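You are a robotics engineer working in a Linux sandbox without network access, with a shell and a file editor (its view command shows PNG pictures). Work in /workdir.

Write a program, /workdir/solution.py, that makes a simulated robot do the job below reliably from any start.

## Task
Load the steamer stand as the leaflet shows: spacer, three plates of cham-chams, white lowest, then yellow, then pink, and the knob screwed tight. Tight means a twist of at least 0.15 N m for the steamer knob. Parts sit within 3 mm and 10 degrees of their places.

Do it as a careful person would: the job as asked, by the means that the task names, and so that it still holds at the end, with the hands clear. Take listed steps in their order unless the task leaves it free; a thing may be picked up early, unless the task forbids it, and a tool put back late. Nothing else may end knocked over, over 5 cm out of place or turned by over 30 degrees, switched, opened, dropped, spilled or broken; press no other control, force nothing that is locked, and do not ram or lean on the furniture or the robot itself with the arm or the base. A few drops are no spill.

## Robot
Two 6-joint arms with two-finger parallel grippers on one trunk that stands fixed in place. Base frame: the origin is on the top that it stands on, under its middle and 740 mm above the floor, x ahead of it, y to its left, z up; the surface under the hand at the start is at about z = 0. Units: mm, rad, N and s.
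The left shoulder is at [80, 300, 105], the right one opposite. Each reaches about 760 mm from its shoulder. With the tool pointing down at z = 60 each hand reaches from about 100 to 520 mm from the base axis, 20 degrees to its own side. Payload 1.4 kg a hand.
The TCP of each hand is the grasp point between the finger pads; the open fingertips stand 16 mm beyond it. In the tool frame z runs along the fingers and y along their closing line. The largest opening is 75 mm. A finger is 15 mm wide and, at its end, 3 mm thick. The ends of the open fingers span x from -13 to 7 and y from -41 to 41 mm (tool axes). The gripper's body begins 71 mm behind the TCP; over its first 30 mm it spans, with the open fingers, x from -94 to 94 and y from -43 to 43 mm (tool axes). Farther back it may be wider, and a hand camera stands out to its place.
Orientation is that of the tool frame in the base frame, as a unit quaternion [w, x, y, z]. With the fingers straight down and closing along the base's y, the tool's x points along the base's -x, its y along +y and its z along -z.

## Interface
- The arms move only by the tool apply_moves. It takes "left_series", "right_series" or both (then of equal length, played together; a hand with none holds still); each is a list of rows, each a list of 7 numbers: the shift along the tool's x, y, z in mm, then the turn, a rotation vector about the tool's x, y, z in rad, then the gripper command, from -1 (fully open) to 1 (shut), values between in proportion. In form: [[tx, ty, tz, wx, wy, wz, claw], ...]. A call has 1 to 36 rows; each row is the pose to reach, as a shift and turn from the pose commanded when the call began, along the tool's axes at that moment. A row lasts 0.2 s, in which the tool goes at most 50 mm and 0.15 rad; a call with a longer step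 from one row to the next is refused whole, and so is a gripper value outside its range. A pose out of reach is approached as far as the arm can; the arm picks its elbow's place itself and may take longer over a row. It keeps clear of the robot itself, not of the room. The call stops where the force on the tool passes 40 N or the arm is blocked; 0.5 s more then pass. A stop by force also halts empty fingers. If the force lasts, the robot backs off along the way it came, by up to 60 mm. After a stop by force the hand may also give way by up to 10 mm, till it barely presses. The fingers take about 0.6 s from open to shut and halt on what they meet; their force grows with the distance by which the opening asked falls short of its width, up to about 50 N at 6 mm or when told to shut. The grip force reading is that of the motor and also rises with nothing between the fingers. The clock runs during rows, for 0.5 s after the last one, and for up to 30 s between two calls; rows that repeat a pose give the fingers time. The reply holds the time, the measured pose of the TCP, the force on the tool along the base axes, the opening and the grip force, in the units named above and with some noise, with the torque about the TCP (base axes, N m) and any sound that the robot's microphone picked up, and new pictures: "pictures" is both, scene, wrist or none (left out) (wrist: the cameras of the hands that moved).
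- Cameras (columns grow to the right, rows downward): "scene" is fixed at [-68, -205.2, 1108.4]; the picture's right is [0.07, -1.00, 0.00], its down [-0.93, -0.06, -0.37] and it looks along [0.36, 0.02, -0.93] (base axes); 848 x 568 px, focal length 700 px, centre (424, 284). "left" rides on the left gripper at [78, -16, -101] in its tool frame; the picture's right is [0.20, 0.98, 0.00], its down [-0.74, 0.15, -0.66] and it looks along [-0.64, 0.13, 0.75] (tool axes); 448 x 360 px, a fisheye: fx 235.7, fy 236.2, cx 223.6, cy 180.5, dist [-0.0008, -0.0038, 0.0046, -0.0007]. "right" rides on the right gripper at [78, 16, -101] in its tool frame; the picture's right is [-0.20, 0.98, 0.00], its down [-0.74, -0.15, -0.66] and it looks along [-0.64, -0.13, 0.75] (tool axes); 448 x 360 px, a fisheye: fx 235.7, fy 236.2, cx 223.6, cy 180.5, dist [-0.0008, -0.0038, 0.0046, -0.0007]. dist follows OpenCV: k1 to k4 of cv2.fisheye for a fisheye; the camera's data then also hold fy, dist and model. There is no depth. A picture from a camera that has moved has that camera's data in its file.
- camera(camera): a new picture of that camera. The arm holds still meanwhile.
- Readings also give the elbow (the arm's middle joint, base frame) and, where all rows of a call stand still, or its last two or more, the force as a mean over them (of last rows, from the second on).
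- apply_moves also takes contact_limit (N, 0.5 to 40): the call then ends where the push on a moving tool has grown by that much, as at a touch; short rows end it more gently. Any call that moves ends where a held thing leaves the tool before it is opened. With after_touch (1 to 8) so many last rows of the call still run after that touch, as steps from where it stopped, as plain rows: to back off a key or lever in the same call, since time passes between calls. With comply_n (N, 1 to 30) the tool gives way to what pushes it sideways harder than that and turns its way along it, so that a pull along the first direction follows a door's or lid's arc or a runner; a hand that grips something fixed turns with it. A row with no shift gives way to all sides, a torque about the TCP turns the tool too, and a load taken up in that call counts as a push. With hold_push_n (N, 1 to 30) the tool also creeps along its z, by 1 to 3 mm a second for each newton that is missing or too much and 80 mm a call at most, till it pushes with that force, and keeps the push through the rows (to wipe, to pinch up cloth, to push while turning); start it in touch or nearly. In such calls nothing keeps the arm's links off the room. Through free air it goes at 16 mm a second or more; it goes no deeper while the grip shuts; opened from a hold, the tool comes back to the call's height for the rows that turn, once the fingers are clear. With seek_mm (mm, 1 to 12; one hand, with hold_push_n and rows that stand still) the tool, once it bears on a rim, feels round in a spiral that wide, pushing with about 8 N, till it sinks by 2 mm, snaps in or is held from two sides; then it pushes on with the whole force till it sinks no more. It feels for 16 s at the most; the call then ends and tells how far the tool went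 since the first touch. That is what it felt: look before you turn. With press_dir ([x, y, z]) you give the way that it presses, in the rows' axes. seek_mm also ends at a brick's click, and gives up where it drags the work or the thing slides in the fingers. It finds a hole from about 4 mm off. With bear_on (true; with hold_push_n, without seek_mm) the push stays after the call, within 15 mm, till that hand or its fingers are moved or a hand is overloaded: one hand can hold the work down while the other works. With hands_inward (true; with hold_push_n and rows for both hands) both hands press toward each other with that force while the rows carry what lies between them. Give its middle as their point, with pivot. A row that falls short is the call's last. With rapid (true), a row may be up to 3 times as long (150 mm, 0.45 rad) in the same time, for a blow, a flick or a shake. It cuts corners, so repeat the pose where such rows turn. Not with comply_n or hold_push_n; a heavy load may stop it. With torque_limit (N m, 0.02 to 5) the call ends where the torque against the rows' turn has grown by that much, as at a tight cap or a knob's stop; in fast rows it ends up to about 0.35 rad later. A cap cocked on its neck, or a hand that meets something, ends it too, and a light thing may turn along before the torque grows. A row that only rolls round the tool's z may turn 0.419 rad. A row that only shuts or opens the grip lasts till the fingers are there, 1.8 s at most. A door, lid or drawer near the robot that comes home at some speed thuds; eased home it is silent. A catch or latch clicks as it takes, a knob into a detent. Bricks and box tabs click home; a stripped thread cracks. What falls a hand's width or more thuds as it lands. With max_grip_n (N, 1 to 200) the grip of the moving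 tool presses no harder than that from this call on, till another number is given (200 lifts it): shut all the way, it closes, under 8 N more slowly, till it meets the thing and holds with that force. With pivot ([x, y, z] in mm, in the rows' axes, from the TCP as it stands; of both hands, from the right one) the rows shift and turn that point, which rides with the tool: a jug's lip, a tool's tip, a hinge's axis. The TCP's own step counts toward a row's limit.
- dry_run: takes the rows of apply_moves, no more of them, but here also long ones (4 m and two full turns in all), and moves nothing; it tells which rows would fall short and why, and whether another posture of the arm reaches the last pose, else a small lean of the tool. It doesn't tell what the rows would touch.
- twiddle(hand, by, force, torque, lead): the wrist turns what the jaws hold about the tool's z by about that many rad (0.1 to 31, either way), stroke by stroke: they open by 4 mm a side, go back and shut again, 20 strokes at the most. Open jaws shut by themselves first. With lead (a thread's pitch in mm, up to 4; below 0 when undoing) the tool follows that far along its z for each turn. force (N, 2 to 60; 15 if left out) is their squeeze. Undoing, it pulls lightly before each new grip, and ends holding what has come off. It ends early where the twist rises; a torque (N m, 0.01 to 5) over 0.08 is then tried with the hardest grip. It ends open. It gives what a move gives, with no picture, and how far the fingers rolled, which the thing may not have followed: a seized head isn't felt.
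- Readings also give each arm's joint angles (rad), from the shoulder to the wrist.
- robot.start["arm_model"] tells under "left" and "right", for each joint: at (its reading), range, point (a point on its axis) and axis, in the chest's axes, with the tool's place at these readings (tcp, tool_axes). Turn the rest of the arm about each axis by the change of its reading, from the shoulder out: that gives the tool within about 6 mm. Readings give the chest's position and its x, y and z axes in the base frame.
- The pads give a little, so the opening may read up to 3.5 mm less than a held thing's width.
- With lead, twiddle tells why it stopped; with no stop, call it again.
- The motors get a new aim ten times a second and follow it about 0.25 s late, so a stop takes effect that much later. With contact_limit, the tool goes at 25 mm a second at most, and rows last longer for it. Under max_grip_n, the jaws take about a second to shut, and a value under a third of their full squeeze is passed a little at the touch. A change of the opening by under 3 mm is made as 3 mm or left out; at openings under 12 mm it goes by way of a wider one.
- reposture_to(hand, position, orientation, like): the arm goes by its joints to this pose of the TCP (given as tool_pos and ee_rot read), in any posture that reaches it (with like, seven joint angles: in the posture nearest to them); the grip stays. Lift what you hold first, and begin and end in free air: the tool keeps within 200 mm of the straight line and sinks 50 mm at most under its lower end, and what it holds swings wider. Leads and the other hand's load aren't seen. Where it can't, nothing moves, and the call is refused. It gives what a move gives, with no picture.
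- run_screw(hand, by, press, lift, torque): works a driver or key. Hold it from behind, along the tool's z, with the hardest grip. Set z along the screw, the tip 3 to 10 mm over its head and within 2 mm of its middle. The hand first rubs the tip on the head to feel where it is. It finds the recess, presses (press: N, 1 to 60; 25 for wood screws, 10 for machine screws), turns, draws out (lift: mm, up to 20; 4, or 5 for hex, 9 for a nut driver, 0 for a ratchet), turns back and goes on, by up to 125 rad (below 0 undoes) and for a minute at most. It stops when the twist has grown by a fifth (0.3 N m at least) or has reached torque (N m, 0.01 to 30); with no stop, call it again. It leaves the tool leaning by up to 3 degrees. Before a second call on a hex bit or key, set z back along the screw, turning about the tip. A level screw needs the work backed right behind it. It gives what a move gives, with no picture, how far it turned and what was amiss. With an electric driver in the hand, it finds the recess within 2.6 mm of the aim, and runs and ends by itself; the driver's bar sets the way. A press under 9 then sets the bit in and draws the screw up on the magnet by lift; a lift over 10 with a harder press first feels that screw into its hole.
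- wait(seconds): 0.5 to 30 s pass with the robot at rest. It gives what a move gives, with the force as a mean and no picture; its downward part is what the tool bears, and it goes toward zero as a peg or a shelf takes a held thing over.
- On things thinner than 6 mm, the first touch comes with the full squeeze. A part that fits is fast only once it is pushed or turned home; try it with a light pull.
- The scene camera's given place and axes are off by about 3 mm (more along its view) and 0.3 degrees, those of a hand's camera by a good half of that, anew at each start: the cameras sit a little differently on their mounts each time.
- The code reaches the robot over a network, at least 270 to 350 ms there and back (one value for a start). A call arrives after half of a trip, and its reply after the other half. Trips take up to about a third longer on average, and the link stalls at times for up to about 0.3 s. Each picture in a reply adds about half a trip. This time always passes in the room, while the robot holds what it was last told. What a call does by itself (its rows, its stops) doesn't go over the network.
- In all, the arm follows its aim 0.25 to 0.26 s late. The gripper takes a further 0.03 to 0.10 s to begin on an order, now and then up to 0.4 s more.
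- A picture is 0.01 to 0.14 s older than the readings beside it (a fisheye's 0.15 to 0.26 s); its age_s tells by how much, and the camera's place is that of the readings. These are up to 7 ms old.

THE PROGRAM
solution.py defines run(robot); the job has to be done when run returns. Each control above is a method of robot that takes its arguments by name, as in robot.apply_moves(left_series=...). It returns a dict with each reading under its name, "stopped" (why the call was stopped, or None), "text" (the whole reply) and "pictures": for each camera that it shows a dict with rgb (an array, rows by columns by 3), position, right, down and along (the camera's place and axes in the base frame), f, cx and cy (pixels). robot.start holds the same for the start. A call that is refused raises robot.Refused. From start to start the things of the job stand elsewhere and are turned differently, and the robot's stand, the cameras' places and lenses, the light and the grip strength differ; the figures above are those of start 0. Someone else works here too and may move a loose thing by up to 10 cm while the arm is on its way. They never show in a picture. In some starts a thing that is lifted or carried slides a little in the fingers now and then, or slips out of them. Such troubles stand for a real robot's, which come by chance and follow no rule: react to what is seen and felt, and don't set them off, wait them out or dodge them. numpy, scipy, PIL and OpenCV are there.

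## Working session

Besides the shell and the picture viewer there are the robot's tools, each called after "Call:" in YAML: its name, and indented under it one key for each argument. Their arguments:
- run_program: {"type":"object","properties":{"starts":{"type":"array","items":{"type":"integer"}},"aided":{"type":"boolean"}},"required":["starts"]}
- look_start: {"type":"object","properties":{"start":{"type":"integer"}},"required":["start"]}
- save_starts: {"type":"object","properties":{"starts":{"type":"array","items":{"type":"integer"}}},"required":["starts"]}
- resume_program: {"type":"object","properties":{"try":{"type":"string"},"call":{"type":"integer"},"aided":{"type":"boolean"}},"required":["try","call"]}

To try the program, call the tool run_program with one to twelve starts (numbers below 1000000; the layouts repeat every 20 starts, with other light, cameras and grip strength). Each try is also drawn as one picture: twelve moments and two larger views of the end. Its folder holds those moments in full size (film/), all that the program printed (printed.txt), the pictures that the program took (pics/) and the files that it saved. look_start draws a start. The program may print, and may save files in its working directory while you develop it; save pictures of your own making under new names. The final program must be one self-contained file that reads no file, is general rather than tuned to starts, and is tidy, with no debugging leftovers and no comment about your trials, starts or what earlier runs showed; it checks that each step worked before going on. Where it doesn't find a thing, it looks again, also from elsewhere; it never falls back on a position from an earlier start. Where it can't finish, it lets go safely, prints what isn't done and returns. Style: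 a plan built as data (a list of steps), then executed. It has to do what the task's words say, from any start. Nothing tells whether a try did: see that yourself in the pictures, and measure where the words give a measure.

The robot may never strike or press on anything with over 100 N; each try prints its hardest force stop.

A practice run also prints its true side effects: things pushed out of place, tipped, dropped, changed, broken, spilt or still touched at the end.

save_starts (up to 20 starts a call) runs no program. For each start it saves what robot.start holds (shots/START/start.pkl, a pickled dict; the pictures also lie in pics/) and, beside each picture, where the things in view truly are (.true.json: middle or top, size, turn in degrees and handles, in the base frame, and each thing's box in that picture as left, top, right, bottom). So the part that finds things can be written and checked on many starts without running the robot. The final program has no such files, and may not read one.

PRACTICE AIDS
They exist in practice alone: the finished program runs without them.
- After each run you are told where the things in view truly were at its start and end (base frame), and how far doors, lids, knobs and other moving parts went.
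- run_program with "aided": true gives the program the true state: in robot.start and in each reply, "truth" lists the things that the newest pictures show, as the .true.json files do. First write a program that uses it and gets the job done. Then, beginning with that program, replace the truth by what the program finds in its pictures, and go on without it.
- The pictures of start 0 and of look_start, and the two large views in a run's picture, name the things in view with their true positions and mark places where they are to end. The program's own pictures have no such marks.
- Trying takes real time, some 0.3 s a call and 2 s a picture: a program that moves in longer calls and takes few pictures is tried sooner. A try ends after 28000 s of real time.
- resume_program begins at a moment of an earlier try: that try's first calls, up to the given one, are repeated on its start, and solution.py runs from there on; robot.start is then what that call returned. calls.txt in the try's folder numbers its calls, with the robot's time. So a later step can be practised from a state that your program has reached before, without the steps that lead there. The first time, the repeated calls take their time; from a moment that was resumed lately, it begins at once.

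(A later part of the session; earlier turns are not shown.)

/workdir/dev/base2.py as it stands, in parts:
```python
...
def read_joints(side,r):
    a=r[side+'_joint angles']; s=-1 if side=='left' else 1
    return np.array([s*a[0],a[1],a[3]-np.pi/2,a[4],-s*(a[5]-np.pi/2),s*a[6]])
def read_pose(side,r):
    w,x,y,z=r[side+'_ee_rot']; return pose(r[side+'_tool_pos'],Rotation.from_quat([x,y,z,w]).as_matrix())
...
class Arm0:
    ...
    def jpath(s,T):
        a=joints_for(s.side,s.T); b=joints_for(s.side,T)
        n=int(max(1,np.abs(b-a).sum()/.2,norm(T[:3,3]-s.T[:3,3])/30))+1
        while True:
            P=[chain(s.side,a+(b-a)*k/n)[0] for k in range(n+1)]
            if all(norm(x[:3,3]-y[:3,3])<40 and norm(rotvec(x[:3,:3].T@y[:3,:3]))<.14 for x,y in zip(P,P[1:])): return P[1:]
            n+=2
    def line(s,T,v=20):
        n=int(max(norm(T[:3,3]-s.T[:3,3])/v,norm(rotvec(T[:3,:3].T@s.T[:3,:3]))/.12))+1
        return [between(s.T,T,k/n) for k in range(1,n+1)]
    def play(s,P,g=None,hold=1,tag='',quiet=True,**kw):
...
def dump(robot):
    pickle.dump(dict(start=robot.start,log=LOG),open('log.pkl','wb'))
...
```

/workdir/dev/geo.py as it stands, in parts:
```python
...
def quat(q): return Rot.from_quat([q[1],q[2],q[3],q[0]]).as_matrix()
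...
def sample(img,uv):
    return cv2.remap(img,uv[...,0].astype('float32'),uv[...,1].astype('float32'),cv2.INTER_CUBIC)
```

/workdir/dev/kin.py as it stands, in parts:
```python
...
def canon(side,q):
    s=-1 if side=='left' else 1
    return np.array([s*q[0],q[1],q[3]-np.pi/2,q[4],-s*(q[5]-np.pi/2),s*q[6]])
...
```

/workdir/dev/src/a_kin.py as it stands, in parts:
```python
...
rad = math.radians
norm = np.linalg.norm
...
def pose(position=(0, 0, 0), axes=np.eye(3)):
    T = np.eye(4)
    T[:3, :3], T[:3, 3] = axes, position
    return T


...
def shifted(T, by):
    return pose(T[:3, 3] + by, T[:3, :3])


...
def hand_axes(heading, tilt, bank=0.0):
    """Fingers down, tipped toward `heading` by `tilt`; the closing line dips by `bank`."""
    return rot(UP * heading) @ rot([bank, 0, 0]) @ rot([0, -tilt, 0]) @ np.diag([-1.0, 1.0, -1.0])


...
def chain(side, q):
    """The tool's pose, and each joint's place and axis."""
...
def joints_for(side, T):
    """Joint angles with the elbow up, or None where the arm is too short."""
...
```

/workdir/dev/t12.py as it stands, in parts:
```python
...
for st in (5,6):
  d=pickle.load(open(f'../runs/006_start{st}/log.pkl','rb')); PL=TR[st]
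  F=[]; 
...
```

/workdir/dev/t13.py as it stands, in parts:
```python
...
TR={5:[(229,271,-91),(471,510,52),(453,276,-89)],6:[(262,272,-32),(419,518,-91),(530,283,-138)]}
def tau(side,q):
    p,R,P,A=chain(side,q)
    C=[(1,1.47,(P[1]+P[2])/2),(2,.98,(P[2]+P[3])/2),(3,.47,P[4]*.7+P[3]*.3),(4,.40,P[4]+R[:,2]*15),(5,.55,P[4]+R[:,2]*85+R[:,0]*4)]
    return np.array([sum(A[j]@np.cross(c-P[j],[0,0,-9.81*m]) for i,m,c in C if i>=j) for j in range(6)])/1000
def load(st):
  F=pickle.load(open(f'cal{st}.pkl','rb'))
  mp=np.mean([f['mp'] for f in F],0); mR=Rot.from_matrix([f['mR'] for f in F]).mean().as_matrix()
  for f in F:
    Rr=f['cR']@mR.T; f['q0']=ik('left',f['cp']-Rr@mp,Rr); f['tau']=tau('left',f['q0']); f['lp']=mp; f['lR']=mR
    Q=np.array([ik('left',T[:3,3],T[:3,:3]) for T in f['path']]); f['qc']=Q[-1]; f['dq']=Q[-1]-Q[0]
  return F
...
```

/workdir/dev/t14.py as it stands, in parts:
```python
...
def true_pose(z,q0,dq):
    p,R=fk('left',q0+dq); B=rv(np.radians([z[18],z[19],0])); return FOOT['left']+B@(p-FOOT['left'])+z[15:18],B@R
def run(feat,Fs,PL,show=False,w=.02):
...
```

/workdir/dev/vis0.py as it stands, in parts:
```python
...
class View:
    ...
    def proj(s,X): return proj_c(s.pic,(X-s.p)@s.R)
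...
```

View /workdir/dev/v/a.png

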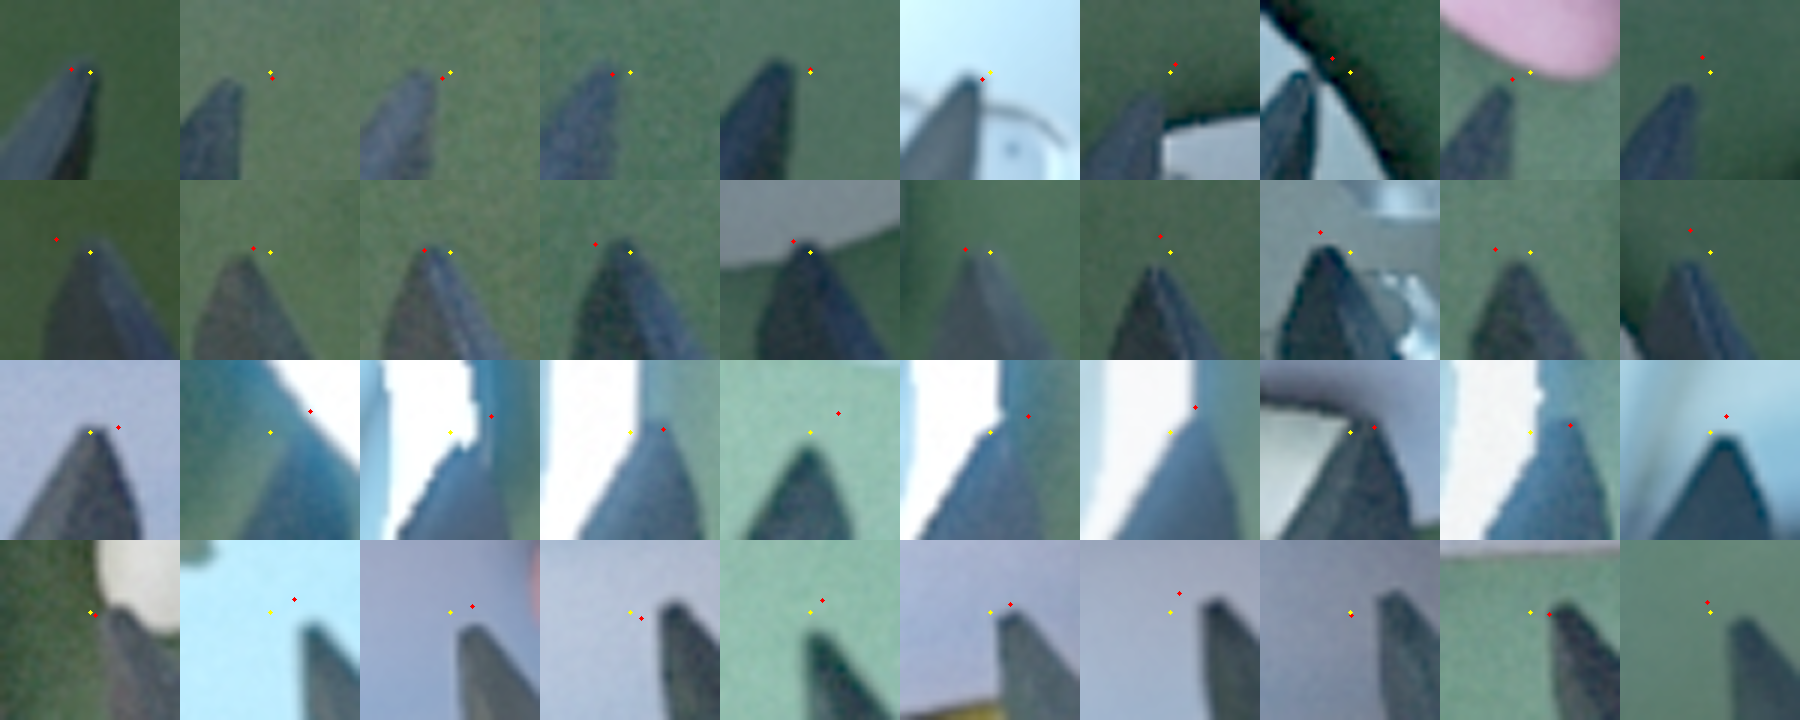

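```bash
cd /workdir; python3 dev/mont.py $(ls runs/006_start5/pics/*.png | tail -3) $(ls runs/006_start6/pics/*.png | tail -3) -c 3 -k 1.4
```

```text
(no output)
```

View /workdir/dev/v/a.png

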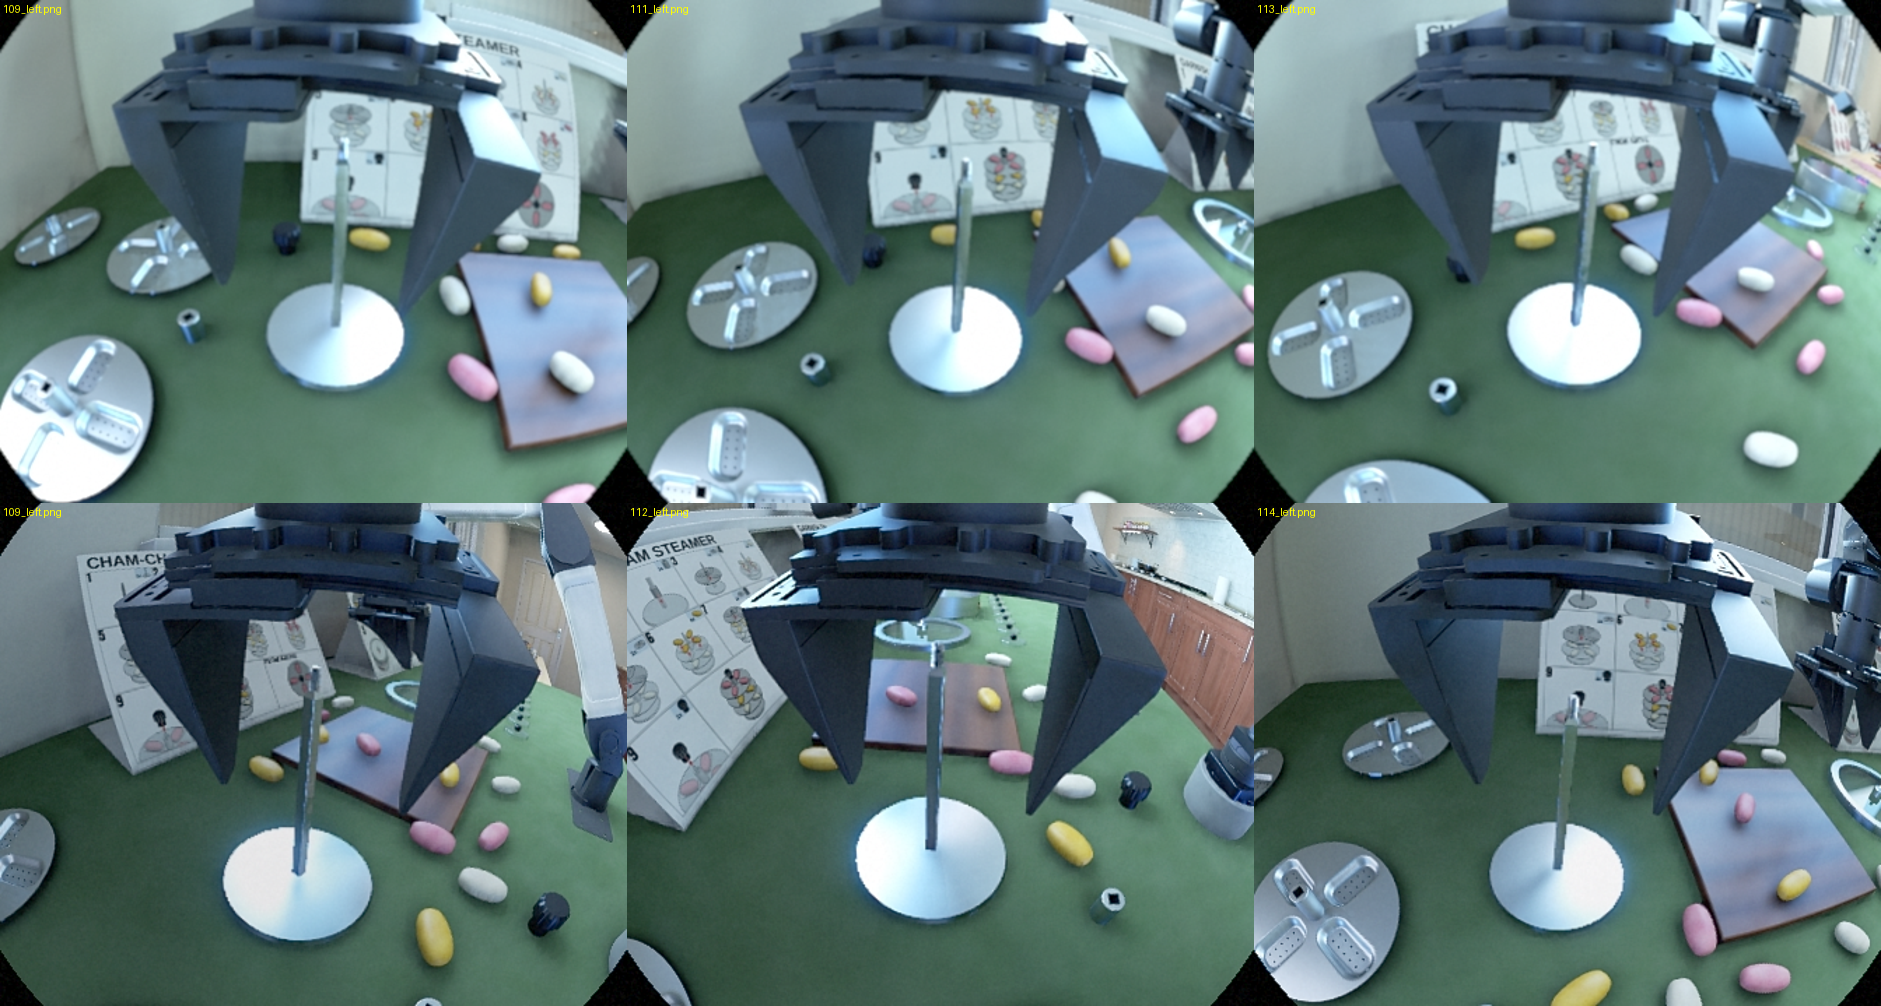

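```bash
cd /workdir/dev; cat > t15.py <<'E'
from t14 import *
from PIL import Image
ims=[]
for st,c in ((6,(331,65,175)),(5,(359,69,-86))):
  F=load(st); z=run(lambda f:[one,f['tau'],np.sign(f['dq'])],F,TR[st],w=.5)
  d=pickle.load(open(f'../runs/006_start{st}/log.pkl','rb')); V=[]
  for i,l in enumerate(d['log']):
    if not(l.get('cam') and l['tag']=='stand'): continue
    v=View(l['r'],'left'); mp,mR=F[0]['lp'],F[0]['lR']; Rr=v.R@mR.T; q=ik('left',v.p-Rr@mp,Rr)
    Q=np.array([ik('left',T[:3,3],T[:3,:3]) for T in d['log'][i-1]['path']])
    p,R=true_pose(z,q,np.radians((z[20:].reshape(3,6)*np.array([one,tau('left',q),np.sign(Q[-1]-Q[0])])).sum(0)))
    v.p=p+R@(mp+z[:3]); v.R=R@rv(np.radians(z[3:6]))@mR; V.append(v)
    C=np.array([c[0],c[1],0.]); e=np.cross([0,0,1],v.p-C); e/=np.linalg.norm(e)
    a=np.arange(-10,10,.1); row=[]
    for z0,z1 in ((175,135),(20,-5)):
        b=np.arange(z0,z1,-.1); X=C+a[None,:,None]*e+b[:,None,None]*np.array([0,0,1.])
        im=(255*(sample(v.rgb,v.proj(X))/255.)**.7).astype('uint8')
        for h in range(z1,z0+1,5): im[min(int((z0-h)*10),len(im)-1),:8 if h%10 else 16]=(255,0,0)
        im[:8,100]=(255,0,0); im[:8,60]=im[:8,140]=(255,255,0)
        row.append(im)
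    im=np.vstack(row); cv2.putText(im,'%d e%d'%((math.degrees(math.atan2(*(v.p-C)[1::-1]))-c[2])%90,math.degrees(math.atan2(v.p[2]-160,np.linalg.norm((v.p-C)[:2])))),(20,30),0,.6,(255,255,0)); ims.append(im)
  pickle.dump(V,open(f'sv{st}.pkl','wb'))
Image.fromarray(np.vstack([np.hstack(ims[i:i+8]) for i in range(0,len(ims),8)])).save('v/a.png')
E
python3 t15.py >/dev/null
```

```text
(no output)
```

View /workdir/dev/v/a.png

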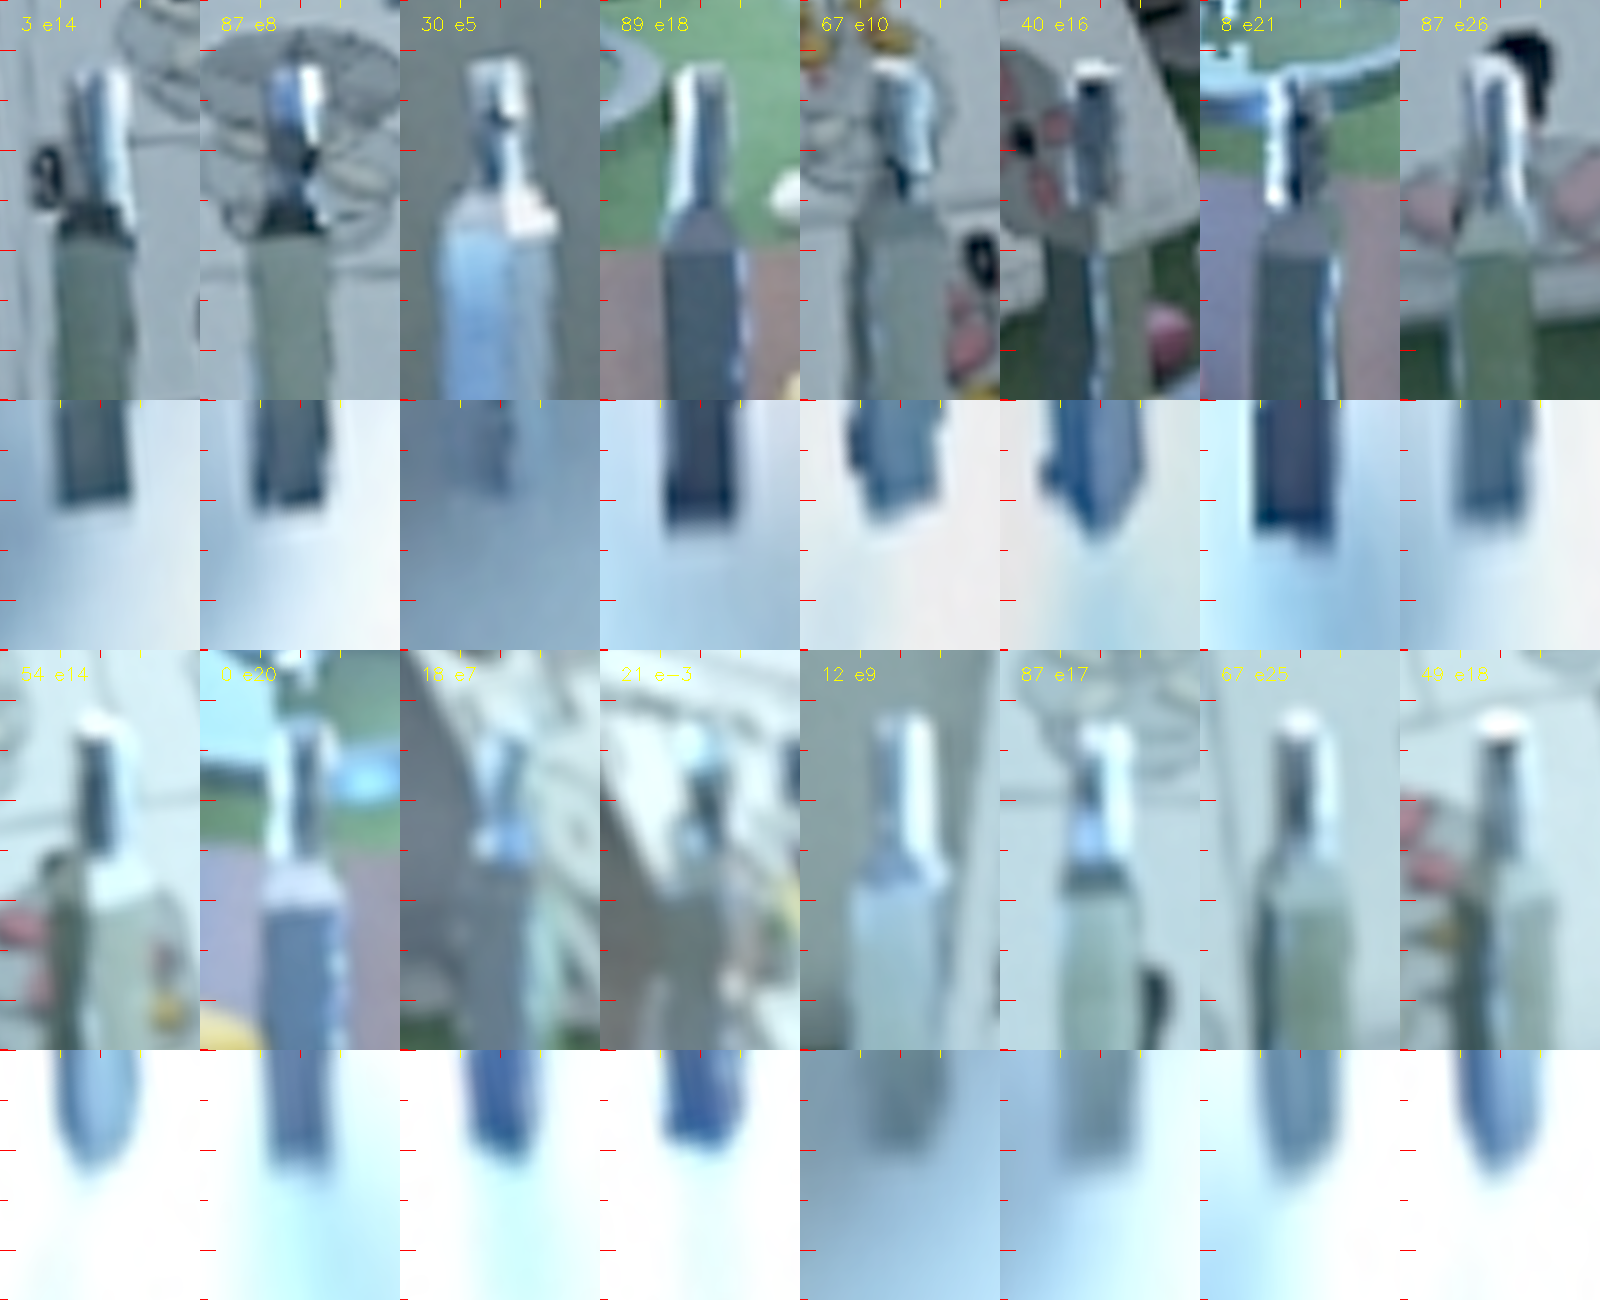

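```bash
cd /workdir
cd dev; cat > t16.py <<'E'
import json,glob,numpy as np,cv2
from PIL import Image
S=.42; ims=[]
for s in range(20):
    T={}
    for f in glob.glob(f'../shots/{s}/pics/*.true.json'):
        d=json.load(open(f)); d=d if isinstance(d,list) else d.get('things',d)
        for t in d: T[(t['name'],tuple(t['centre']))]=t
    im=np.full((330,470,3),(40,80,40),'uint8'); P=lambda x,y:(int(235-(y-100)*S*.8),int(290-x*S))
    P=lambda x,y:(int(250-(y-50)*S*.85),int(290-x*S*.85)); k=S*.85
    for y in (300,-300):
        cv2.circle(im,P(60,y),int(45*k),(0,0,0),-1)
        for r in (440,560): cv2.circle(im,P(60,y),int(r*k),(70,110,70),1)
    for (n,c),t in T.items():
        p=P(*c[:2])
        if 'stand' in n: cv2.circle(im,p,int(60*k),(255,60,60),2)
        elif 'plate' in n: cv2.circle(im,p,int(80*k),(200,200,220),1)
        elif 'spacer' in n: cv2.circle(im,p,4,(0,255,255),-1)
        elif 'knob' in n: cv2.circle(im,p,6,(0,0,0),-1)
        elif 'cham' in n:
            cv2.ellipse(im,p,(int(23*k),int(12*k)),-t['yaw']-90,0,360,{'w':(255,255,255),'y':(255,220,0),'p':(255,130,190)}[n[0]],-1)
            if c[2]>16: cv2.circle(im,p,2,(0,0,0),-1)
    cv2.putText(im,str(s),(5,20),0,.7,(255,255,0),2); ims.append(cv2.copyMakeBorder(im[50:],1,1,1,1,0)); cv2.putText(ims[-1],str(s),(5,20),0,.7,(255,255,0),2)
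Image.fromarray(np.vstack([np.hstack(ims[i:i+4]) for i in range(0,20,4)])).save('v/a.png')
E
python3 t16.py
```

```text
(no output)
```

View /workdir/dev/v/a.png

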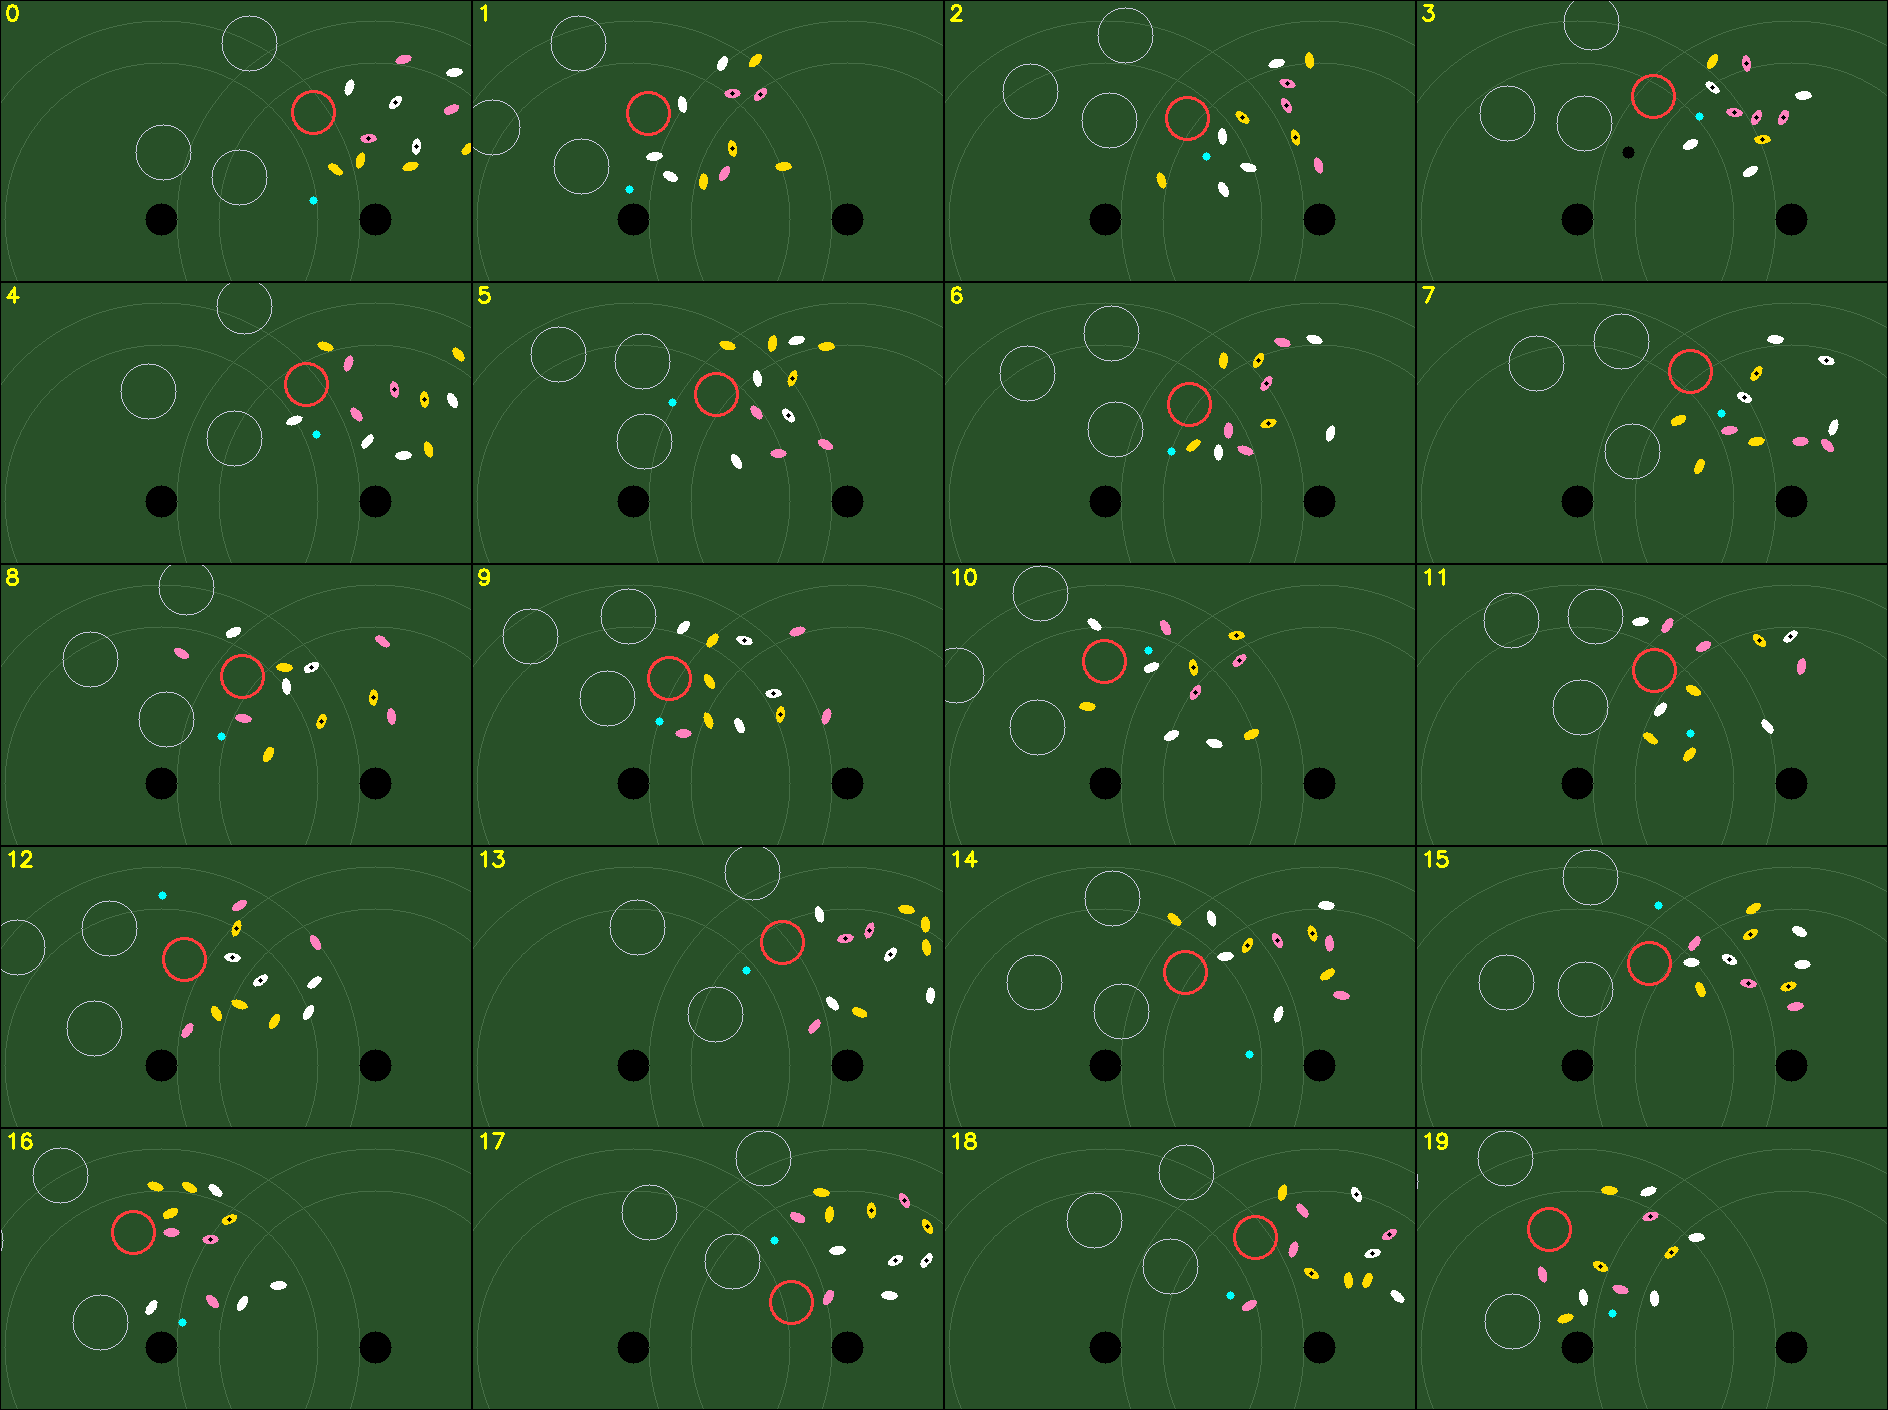

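```bash
cd /workdir/dev; cat > t17.py <<'E'
from t13 import *
for st in (5,6):
    F=load(st); 
    E=np.degrees([(f['qc']-f['q'])*np.sign(f['dq']) for f in F]); E2=np.degrees([(f['qc']-f['q0'])*np.sign(f['dq']) for f in F]); S=np.sign([f['dq'] for f in F]); big=np.abs([f['dq'] for f in F])>.03
    for j in range(6):
        print(st,j,' '.join('%s reply %.2f+-%.2f cam %.2f+-%.2f |'%(s,E[k,j].mean(),E[k,j].std(),E2[k,j].mean(),E2[k,j].std()) for s in (1,-1) for k in [(S[:,j]==s)&big[:,j]]))
d=pickle.load(open('../runs/005_start11/log.pkl','rb'))
for i,l in enumerate(d['log']):
    if i>60 and 'T' in l:
        r=l['r']; T=l['T']; qc=ik('left',T[:3,3],T[:3,:3]); q=canon('left',r['left_joint angles']); q=ik('left',np.array(r['left_tool_pos']),quat(r['left_ee_rot']))
        print(i,l.get('tag'),r['time'],T[:3,3],np.degrees(qc-q),np.array(r['left_tool_pos'])-T[:3,3])
print(d['log'][-1]['r']['left_tool_pos'],d['log'][-1]['r']['left_ee_rot'],d['log'][-1]['r']['left_joint angles'])
E
python3 t17.py
```

```text
5 0 1 reply 0.23+-0.15 cam 0.24+-0.11 | -1 reply 0.11+-0.13 cam 0.14+-0.13 |
5 1 1 reply 0.28+-0.17 cam 0.44+-0.20 | -1 reply 0.24+-0.26 cam 0.13+-0.24 |
5 2 1 reply 0.30+-0.28 cam 0.21+-0.29 | -1 reply 0.23+-0.25 cam 0.48+-0.25 |
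5 3 1 reply 0.14+-0.30 cam 0.23+-0.33 | -1 reply 0.23+-0.19 cam 0.22+-0.23 |
5 4 1 reply 0.16+-0.14 cam 0.17+-0.14 | -1 reply 0.34+-0.13 cam 0.39+-0.13 |
5 5 1 reply 0.25+-0.17 cam 0.29+-0.15 | -1 reply 0.33+-0.13 cam 0.37+-0.14 |
6 0 1 reply 0.23+-0.14 cam 0.34+-0.19 | -1 reply 0.12+-0.11 cam 0.03+-0.15 |
6 1 1 reply 0.41+-0.16 cam 0.35+-0.13 | -1 reply 0.22+-0.23 cam 0.31+-0.21 |
6 2 1 reply 0.13+-0.29 cam 0.13+-0.33 | -1 reply 0.45+-0.27 cam 0.36+-0.19 |
6 3 1 reply 0.34+-0.23 cam 0.37+-0.19 | -1 reply 0.14+-0.23 cam 0.10+-0.26 |
6 4 1 reply 0.15+-0.15 cam 0.15+-0.16 | -1 reply 0.30+-0.13 cam 0.36+-0.14 |
6 5 1 reply 0.29+-0.13 cam 0.35+-0.17 | -1 reply 0.19+-0.14 cam 0.12+-0.18 |
[266.0, 240.8, 135.3] [0.008, 0.387, 0.91, 0.15] [0.559, -0.059, 0.0, 1.888, 1.344, 1.871, -0.243]
```

```bash
cd /workdir/dev; tail -32 e3.py; tail -50 ../runs/005_start11/printed.txt | cut -c1-220; python3 - <<'E'
import pickle
d=pickle.load(open('../runs/006_start5/log.pkl','rb'))
print(d['log'][3]['r']['text'][:1500]); print([k for k in d['log'][3]['r']]); print({k:v for k,v in d['log'][2]['r']['pictures']['left'].items() if k!='rgb'})
print({k:v for k,v in d['start']['pictures']['left'].items() if k!='rgb'}); print({k:v for k,v in d['start'].items() if k not in('pictures','truth','text','arm_model')})
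E
```

```text
def run(robot):
    L=Arm(robot,'left'); rng=np.random.default_rng(0)
    T=robot.start['truth']
    plates=[np.array(t['centre']) for t in T if t['name']=='steamer plate']
    stand=[np.array(t['centre']) for t in T if t['name']=='steamer stand'][0]
    def clear(p,R):
        pts=p+np.array([[0,0,16],[85,0,-110],[-94,60,-50],[-94,-60,-50],[0,70,-50],[0,-70,-50],[0,40,16],[0,-40,16]])@R.T
        return all((x[2]>55 and (np.hypot(*(x-stand)[:2])>70 or x[2]>195) and x[0]<650) for x in pts) and (np.hypot(*(p-stand)[:2])>110 or p[2]>200)
    try:
        n=0
        for c in plates:
            k=0
            while k<20:
                az=math.degrees(math.atan2(c[1]-300,c[0]-60))
                R=ori(az+rng.uniform(-100,100),rng.uniform(-5,35))
                if rng.random()<.3: R=ori(az+rng.uniform(-10,10),rng.uniform(0,35))
                d=R@np.array([-.64,.13,.75])@np.eye(3); d=rv(R@np.array([.13,1,0])*rng.uniform(.05,.4))@d
                p=c-d*rng.uniform(140,330)-R@np.array([78,-16,-101])
                if p[2]>230 or np.hypot(p[0]-60,p[1]-300)<170 or d[2]>-.4: continue
                if not all(margin('left',*x)>.05 and clear(*x) for x in L.path(p,R)): continue
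                L.go(p,R,pictures='wrist',hold=2,tag='cal',quiet=True); k+=1
        c=plates[0]; p=np.array([c[0]-10,c[1],110.]); R=ori(0,10)
        L.go(p,R,hold=2,pictures='wrist',tag='s')
        for ax in range(3):
            e=np.eye(3)[ax]
            for s in (1,2,3,5,4,3,2,0,-2,0):
                L.go(p+e*s,R,hold=1,pictures='wrist',tag='step%d'%ax)
    finally:
        dump(robot)
61 s left t 157.0 cmd [263. 293. 110.] err [  4.3 -54.3  27.8] [ 21.37   7.83 -44.7 ] F [0.86, -1.39, 0.48] op 74.9 0.0 None ['stops so far: 1, the hardest at 40 N']
62 step0 left t 158.4 cmd [264. 293. 110.] err [  3.4 -54.1  27.8] [ 21.48   7.83 -44.58] F [-1.1, -0.1, -0.4] op 74.9 0.2 None ['stops so far: 1, the hardest at 40 N']
63 step0 left t 159.7 cmd [265. 293. 110.] err [  2.6 -53.8  26.5] [ 21.57   8.19 -44.31] F [-0.8, 1.5, -1.2] op 74.9 0.0 None ['stops so far: 1, the hardest at 40 N']
64 step0 left t 161.1 cmd [266. 293. 110.] err [  1.7 -54.   26.5] [ 21.58   8.19 -44.42] F [-1.0, 0.7, -0.3] op 74.9 0.1 None ['stops so far: 1, the hardest at 40 N']
65 step0 left t 162.4 cmd [268. 293. 110.] err [  1.  -54.5  25.6] [ 21.68   8.43 -44.19] F [-3.2, 2.4, -2.4] op 74.9 0.1 None ['stops so far: 1, the hardest at 40 N']
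66 step0 left t 163.8 cmd [267. 293. 110.] err [  2.2 -55.4  25.8] [ 21.69   8.31 -44.3 ] F [-0.3, 0.1, -0.3] op 74.9 0.2 None ['stops so far: 1, the hardest at 40 N']
67 step0 left t 165.1 cmd [266. 293. 110.] err [  3.3 -55.3  25.8] [ 21.68   8.31 -44.19] F [0.3, -0.3, 0.8] op 74.9 0.2 None ['stops so far: 1, the hardest at 40 N']
68 step0 left t 166.5 cmd [265. 293. 110.] err [  3.6 -54.6  25.6] [ 21.68   8.43 -44.19] F [0.8, -0.4, -0.1] op 74.9 0.0 None ['stops so far: 1, the hardest at 40 N']
69 step0 left t 167.9 cmd [263. 293. 110.] err [  4.5 -53.6  25.9] [ 21.54   8.2  -44.06] F [1.0, -1.3, 1.0] op 74.9 0.1 None ['stops so far: 1, the hardest at 40 N']
70 step0 left t 169.2 cmd [261. 293. 110.] err [  5.5 -52.4  26.8] [ 21.54   8.08 -44.05] F [1.2, -0.7, -0.4] op 74.9 0.1 None ['stops so far: 1, the hardest at 40 N']
71 step0 left t 170.6 cmd [263. 293. 110.] err [  3.5 -52.6  26.8] [ 21.54   8.08 -44.05] F [-0.5, -0.2, -0.4] op 74.9 0.1 None ['stops so far: 1, the hardest at 40 N']
72 step1 left t 172.0 cmd [263. 294. 110.] err [  3.6 -53.4  26.8] [ 21.54   8.08 -44.05] F [-0.5, 0.4, -0.9] op 74.9 0.2 None ['stops so far: 1, the hardest at 40 N']
73 step1 left t 173.3 cmd [263. 295. 110.] err [  4.2 -53.4  27. ] [ 21.54   8.2  -43.95] F [-1.1, 0.0, -0.7] op 74.9 0.0 None ['stops so far: 1, the hardest at 40 N']
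74 step1 left t 174.7 cmd [263. 296. 110.] err [  4.6 -53.9  27.1] [ 21.54   8.2  -43.95] F [0.0, 0.1, -1.3] op 74.9 0.1 None ['stops so far: 1, the hardest at 40 N']
75 step1 left t 176.0 cmd [263. 298. 110.] err [  6.  -54.9  27.5] [ 21.54   8.2  -44.06] F [-1.2, -0.2, -0.3] op 74.9 0.1 None ['stops so far: 1, the hardest at 40 N']
76 step1 left t 177.4 cmd [263. 297. 110.] err [  6.1 -53.9  27.5] [ 21.54   8.2  -44.06] F [-1.6, 0.0, -0.8] op 74.9 0.1 None ['stops so far: 1, the hardest at 40 N']
77 step1 left t 178.7 cmd [263. 296. 110.] err [  5.9 -53.4  27.4] [ 21.57   8.2  -44.2 ] F [-1.0, 0.2, -0.4] op 74.9 0.0 None ['stops so far: 1, the hardest at 40 N']
78 step1 left t 180.1 cmd [263. 295. 110.] err [  5.7 -52.7  27.4] [ 21.57   8.19 -44.31] F [0.4, 0.6, 0.0] op 74.9 0.1 None ['stops so far: 1, the hardest at 40 N']
79 step1 left t 181.4 cmd [263. 293. 110.] err [  4.5 -52.8  27.4] [ 21.43   7.96 -44.17] F [-0.1, -0.2, 1.2] op 74.9 0.1 None ['stops so far: 1, the hardest at 40 N']
80 step1 left t 182.8 cmd [263. 291. 110.] err [  3.7 -52.2  27. ] [ 21.55   7.96 -44.16] F [0.9, 0.5, 0.7] op 74.9 0.1 None ['stops so far: 1, the hardest at 40 N']
81 step1 left t 184.2 cmd [263. 293. 110.] err [  4.  -53.2  26.9] [ 21.54   8.08 -44.05] F [0.0, 0.7, -0.6] op 74.9 0.1 None ['stops so far: 1, the hardest at 40 N']
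82 step2 left t 185.5 cmd [263. 293. 111.] err [  3.6 -53.   26. ] [ 21.54   8.2  -44.06] F [0.3, -0.4, -1.2] op 74.9 0.1 None ['stops so far: 1, the hardest at 40 N']
83 step2 left t 186.9 cmd [263. 293. 112.] err [  3.9 -53.2  26.3] [ 21.54   8.08 -44.05] F [-1.4, -0.1, -1.6] op 74.9 0.0 None ['stops so far: 1, the hardest at 40 N']
84 step2 left t 188.2 cmd [263. 293. 113.] err [  4.3 -53.6  26.3] [ 21.54   7.96 -44.05] F [-1.1, 0.4, -1.2] op 74.9 0.1 None ['stops so far: 1, the hardest at 40 N']
85 step2 left t 189.6 cmd [263. 293. 115.] err [  4.2 -54.6  26.7] [ 21.55   8.08 -44.16] F [-0.2, 1.8, -1.1] op 74.9 0.1 None ['stops so far: 1, the hardest at 40 N']
86 step2 left t 191.0 cmd [263. 293. 114.] err [  4.7 -54.2  27.6] [ 21.65   8.08 -43.93] F [-0.1, -0.3, 0.7] op 74.9 0.1 None ['stops so far: 1, the hardest at 40 N']
87 step2 left t 192.4 cmd [263. 293. 113.] err [  4.  -53.8  27.2] [ 21.54   8.2  -43.95] F [0.2, 0.0, 0.7] op 74.9 0.1 None ['stops so far: 1, the hardest at 40 N']
88 step2 left t 193.7 cmd [263. 293. 112.] err [  3.5 -53.   26.8] [ 21.66   8.44 -44.04] F [1.1, -1.2, 1.1] op 74.9 0.0 None ['stops so far: 1, the hardest at 40 N']
89 step2 left t 195.1 cmd [263. 293. 110.] err [  3.6 -52.9  27. ] [ 21.66   8.44 -44.04] F [0.1, -2.2, 0.3] op 74.9 0.1 None ['stops so far: 1, the hardest at 40 N']
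90 step2 left t 196.4 cmd [263. 293. 108.] err [  4.  -51.7  27.3] [ 21.66   8.44 -44.04] F [-0.2, -2.2, 1.2] op 74.9 0.1 None ['stops so far: 1, the hardest at 40 N']
91 step2 left t 197.8 cmd [263. 293. 110.] err [  3.  -52.2  25.3] [ 21.66   8.44 -44.04] F [-0.4, 0.6, -1.2] op 74.9 0.0 None ['stops so far: 1, the hardest at 40 N']
time: 7.5
left_tool_pos: [214.8, 258.9, 112.8]
left_ee_rot: [0.062, -0.219, 0.974, 0.014]
left_wrist_force: [0.3, 0.4, 0.9]
left_mean force: [1.36, 0.75, 1.45]
left_ft_torque: [-0.01, 0.04, -0.02]
left_opening: 75.0
left_gripper_force: 0.0
left_joint angles: [0.178, -0.398, 0.0, 2.175, 1.26, 1.644, 0.618]
left_elbow: [-20.9, 315.1, 348.0]
right_tool_pos: [395.0, -296.8, 127.3]
right_ee_rot: [-0.011, -0.009, 1.0, 0.002]
right_wrist_force: [-0.3, -0.1, -0.6]
right_mean force: [-0.08, -0.07, 0.23]
right_ft_torque: [-0.02, 0.0, 0.02]
right_opening: 75.0
right_gripper_force: 0.1
right_joint angles: [0.009, 0.445, 0.0, 1.274, 1.447, 1.567, -0.009]
right_elbow: [194.0, -298.9, 343.1]
left joints allow a turn about the tool's z of: [2.967, -1.396]
chest position: [0.0, 0.0, 105.2]
chest axes: [[1.0, 0.0, 0.0], [0.0, 1.0, 0.0], [0.0, 0.0, 1.0]]
['stopped', 'text', 'time', 'left_tool_pos', 'left_ee_rot', 'left_wrist_force', 'left_mean force', 'left_ft_torque', 'left_opening', 'left_gripper_force', 'left_joint angles', 'left_elbow', 'right_tool_pos', 'right_ee_rot', 'right_wrist_force', 'right_mean force', 'right_ft_torque', 'right_opening', 'right_gripper_force', 'right_joint angles', 'right_elbow', "left joints allow a turn about the tool's z of", 'chest position', 'chest axes', 'truth', 'pictures']
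{'position': array([185.3, 216.7, 231.1]), 'right': array([-0.7137,  0.7003,  0.0126]), 'down': array([0.5613, 0.561 , 0.6084]), 'along': array([ 0.419 ,  0.4413, -0.7935]), 'f': 235.7, 'cx': 223.6, 'cy': 180.5, 'fy': 236.2, 'dist': array([-0.0008, -0.0038,  0.0046, -0.0007]), 'model': 'fisheye', 'age_s': 0.157}
{'position': array([320.1, 280.7, 209.4]), 'right': array([-0.2017,  0.9795, -0.0023]), 'down': array([0.7477, 0.1556, 0.6455]), 'along': array([ 0.6326,  0.1285, -0.7638]), 'f': 235.7, 'cx': 223.6, 'cy': 180.5, 'fy': 236.2, 'dist': array([-0.0008, -0.0038,  0.0046, -0.0007]), 'model': 'fisheye', 'age_s': 0.178}
{'stopped': None, 'time': 0.0, 'left_tool_pos': [397.3, 296.3, 107.5], 'left_ee_rot': [-0.007, 0.0, 1.0, -0.004], 'left_wrist_force': [-0.5, -1.2, -0.5], 'left_ft_torque': [-0.04, 0.01, 0.03], 'left_opening': 75.0, 'left_gripper_force': 0.0, 'left_joint angles': [0.007, 0.44, 0.0, 1.358, 1.358, 1.564, 0.005], 'left_elbow': [193.1, 299.0, 343.9], 'right_tool_pos': [395.0, -297.1, 127.3], 'right_ee_rot': [-0.011, -0.009, 1.0, 0.002], 'right_wrist_force': [-0.7, 1.0, 0.0], 'right_ft_torque': [0.01, -0.01, -0.02], 'right_opening': 75.0, 'right_gripper_force': 0.2, 'right_joint angles': [0.009, 0.445, 0.0, 1.274, 1.447, 1.567, -0.009], 'right_elbow': [194.0, -298.9, 343.1], 'chest position': [0.0, 0.0, 105.2], 'chest axes': [[1.0, 0.0, 0.0], [0.0, 1.0, 0.0], [0.0, 0.0, 1.0]]}
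```

```bash
cd /workdir/dev; cat > e5.py <<'E'
def run(robot):
    L=Arm0(robot,'left')
    def show(tag,r,qc):
        q=read_joints('left',r); M=read_pose('left',r)
        print('%-8s'%tag,'%6.1f'%r['time'],np.degrees(q-qc),M[:3,3]-chain('left',qc)[0][:3,3])
    T=pose([380,330,200],hand_axes(0.1,rad(30))); q0=joints_for('left',T)
    L.play(L.jpath(T),hold=0)
    for k in range(8): show('wait',robot.wait(seconds=.5),q0)
    show('wait5',robot.wait(seconds=5),q0)
    for s in (1,-1):
        L.play(L.jpath(chain('left',q0+s*rad(4))[0]),hold=0); r=L.play(L.jpath(T),hold=0); show('from%d'%s,r,q0)
        for k in range(4): show('wait',robot.wait(seconds=.5),q0)
        for k in range(3): show('hold',L.play([T],hold=1),q0)
    for d in (.1,.2,.3,.4,.6,.8,.7,.6,.5,.4,.3,.2,0,-.2,-.4):
        show('s%.1f'%d,L.play([chain('left',q0+rad(d))[0]],hold=0),q0)
    for k in range(3):
        P=[chain('left',q0+rad(.7)*(-1)**(i//2)*(1-i/30))[0] for i in range(30)]+[T]
        show('ring',L.play(P,hold=0),q0); show('wait',robot.wait(seconds=1),q0)
    for k in range(3):
        L.play(L.line(shifted(T,[0,0,20])),hold=0)
        for z in (8,4,2,0,-2,-4,-8):
            X=shifted(T,[0,0,z]); show('z%d'%z,L.play(L.line(X,3),hold=0),joints_for('left',X))
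E
cat src/a_kin.py base2.py e5.py > ../solution.py
```

```text
(no output)
```

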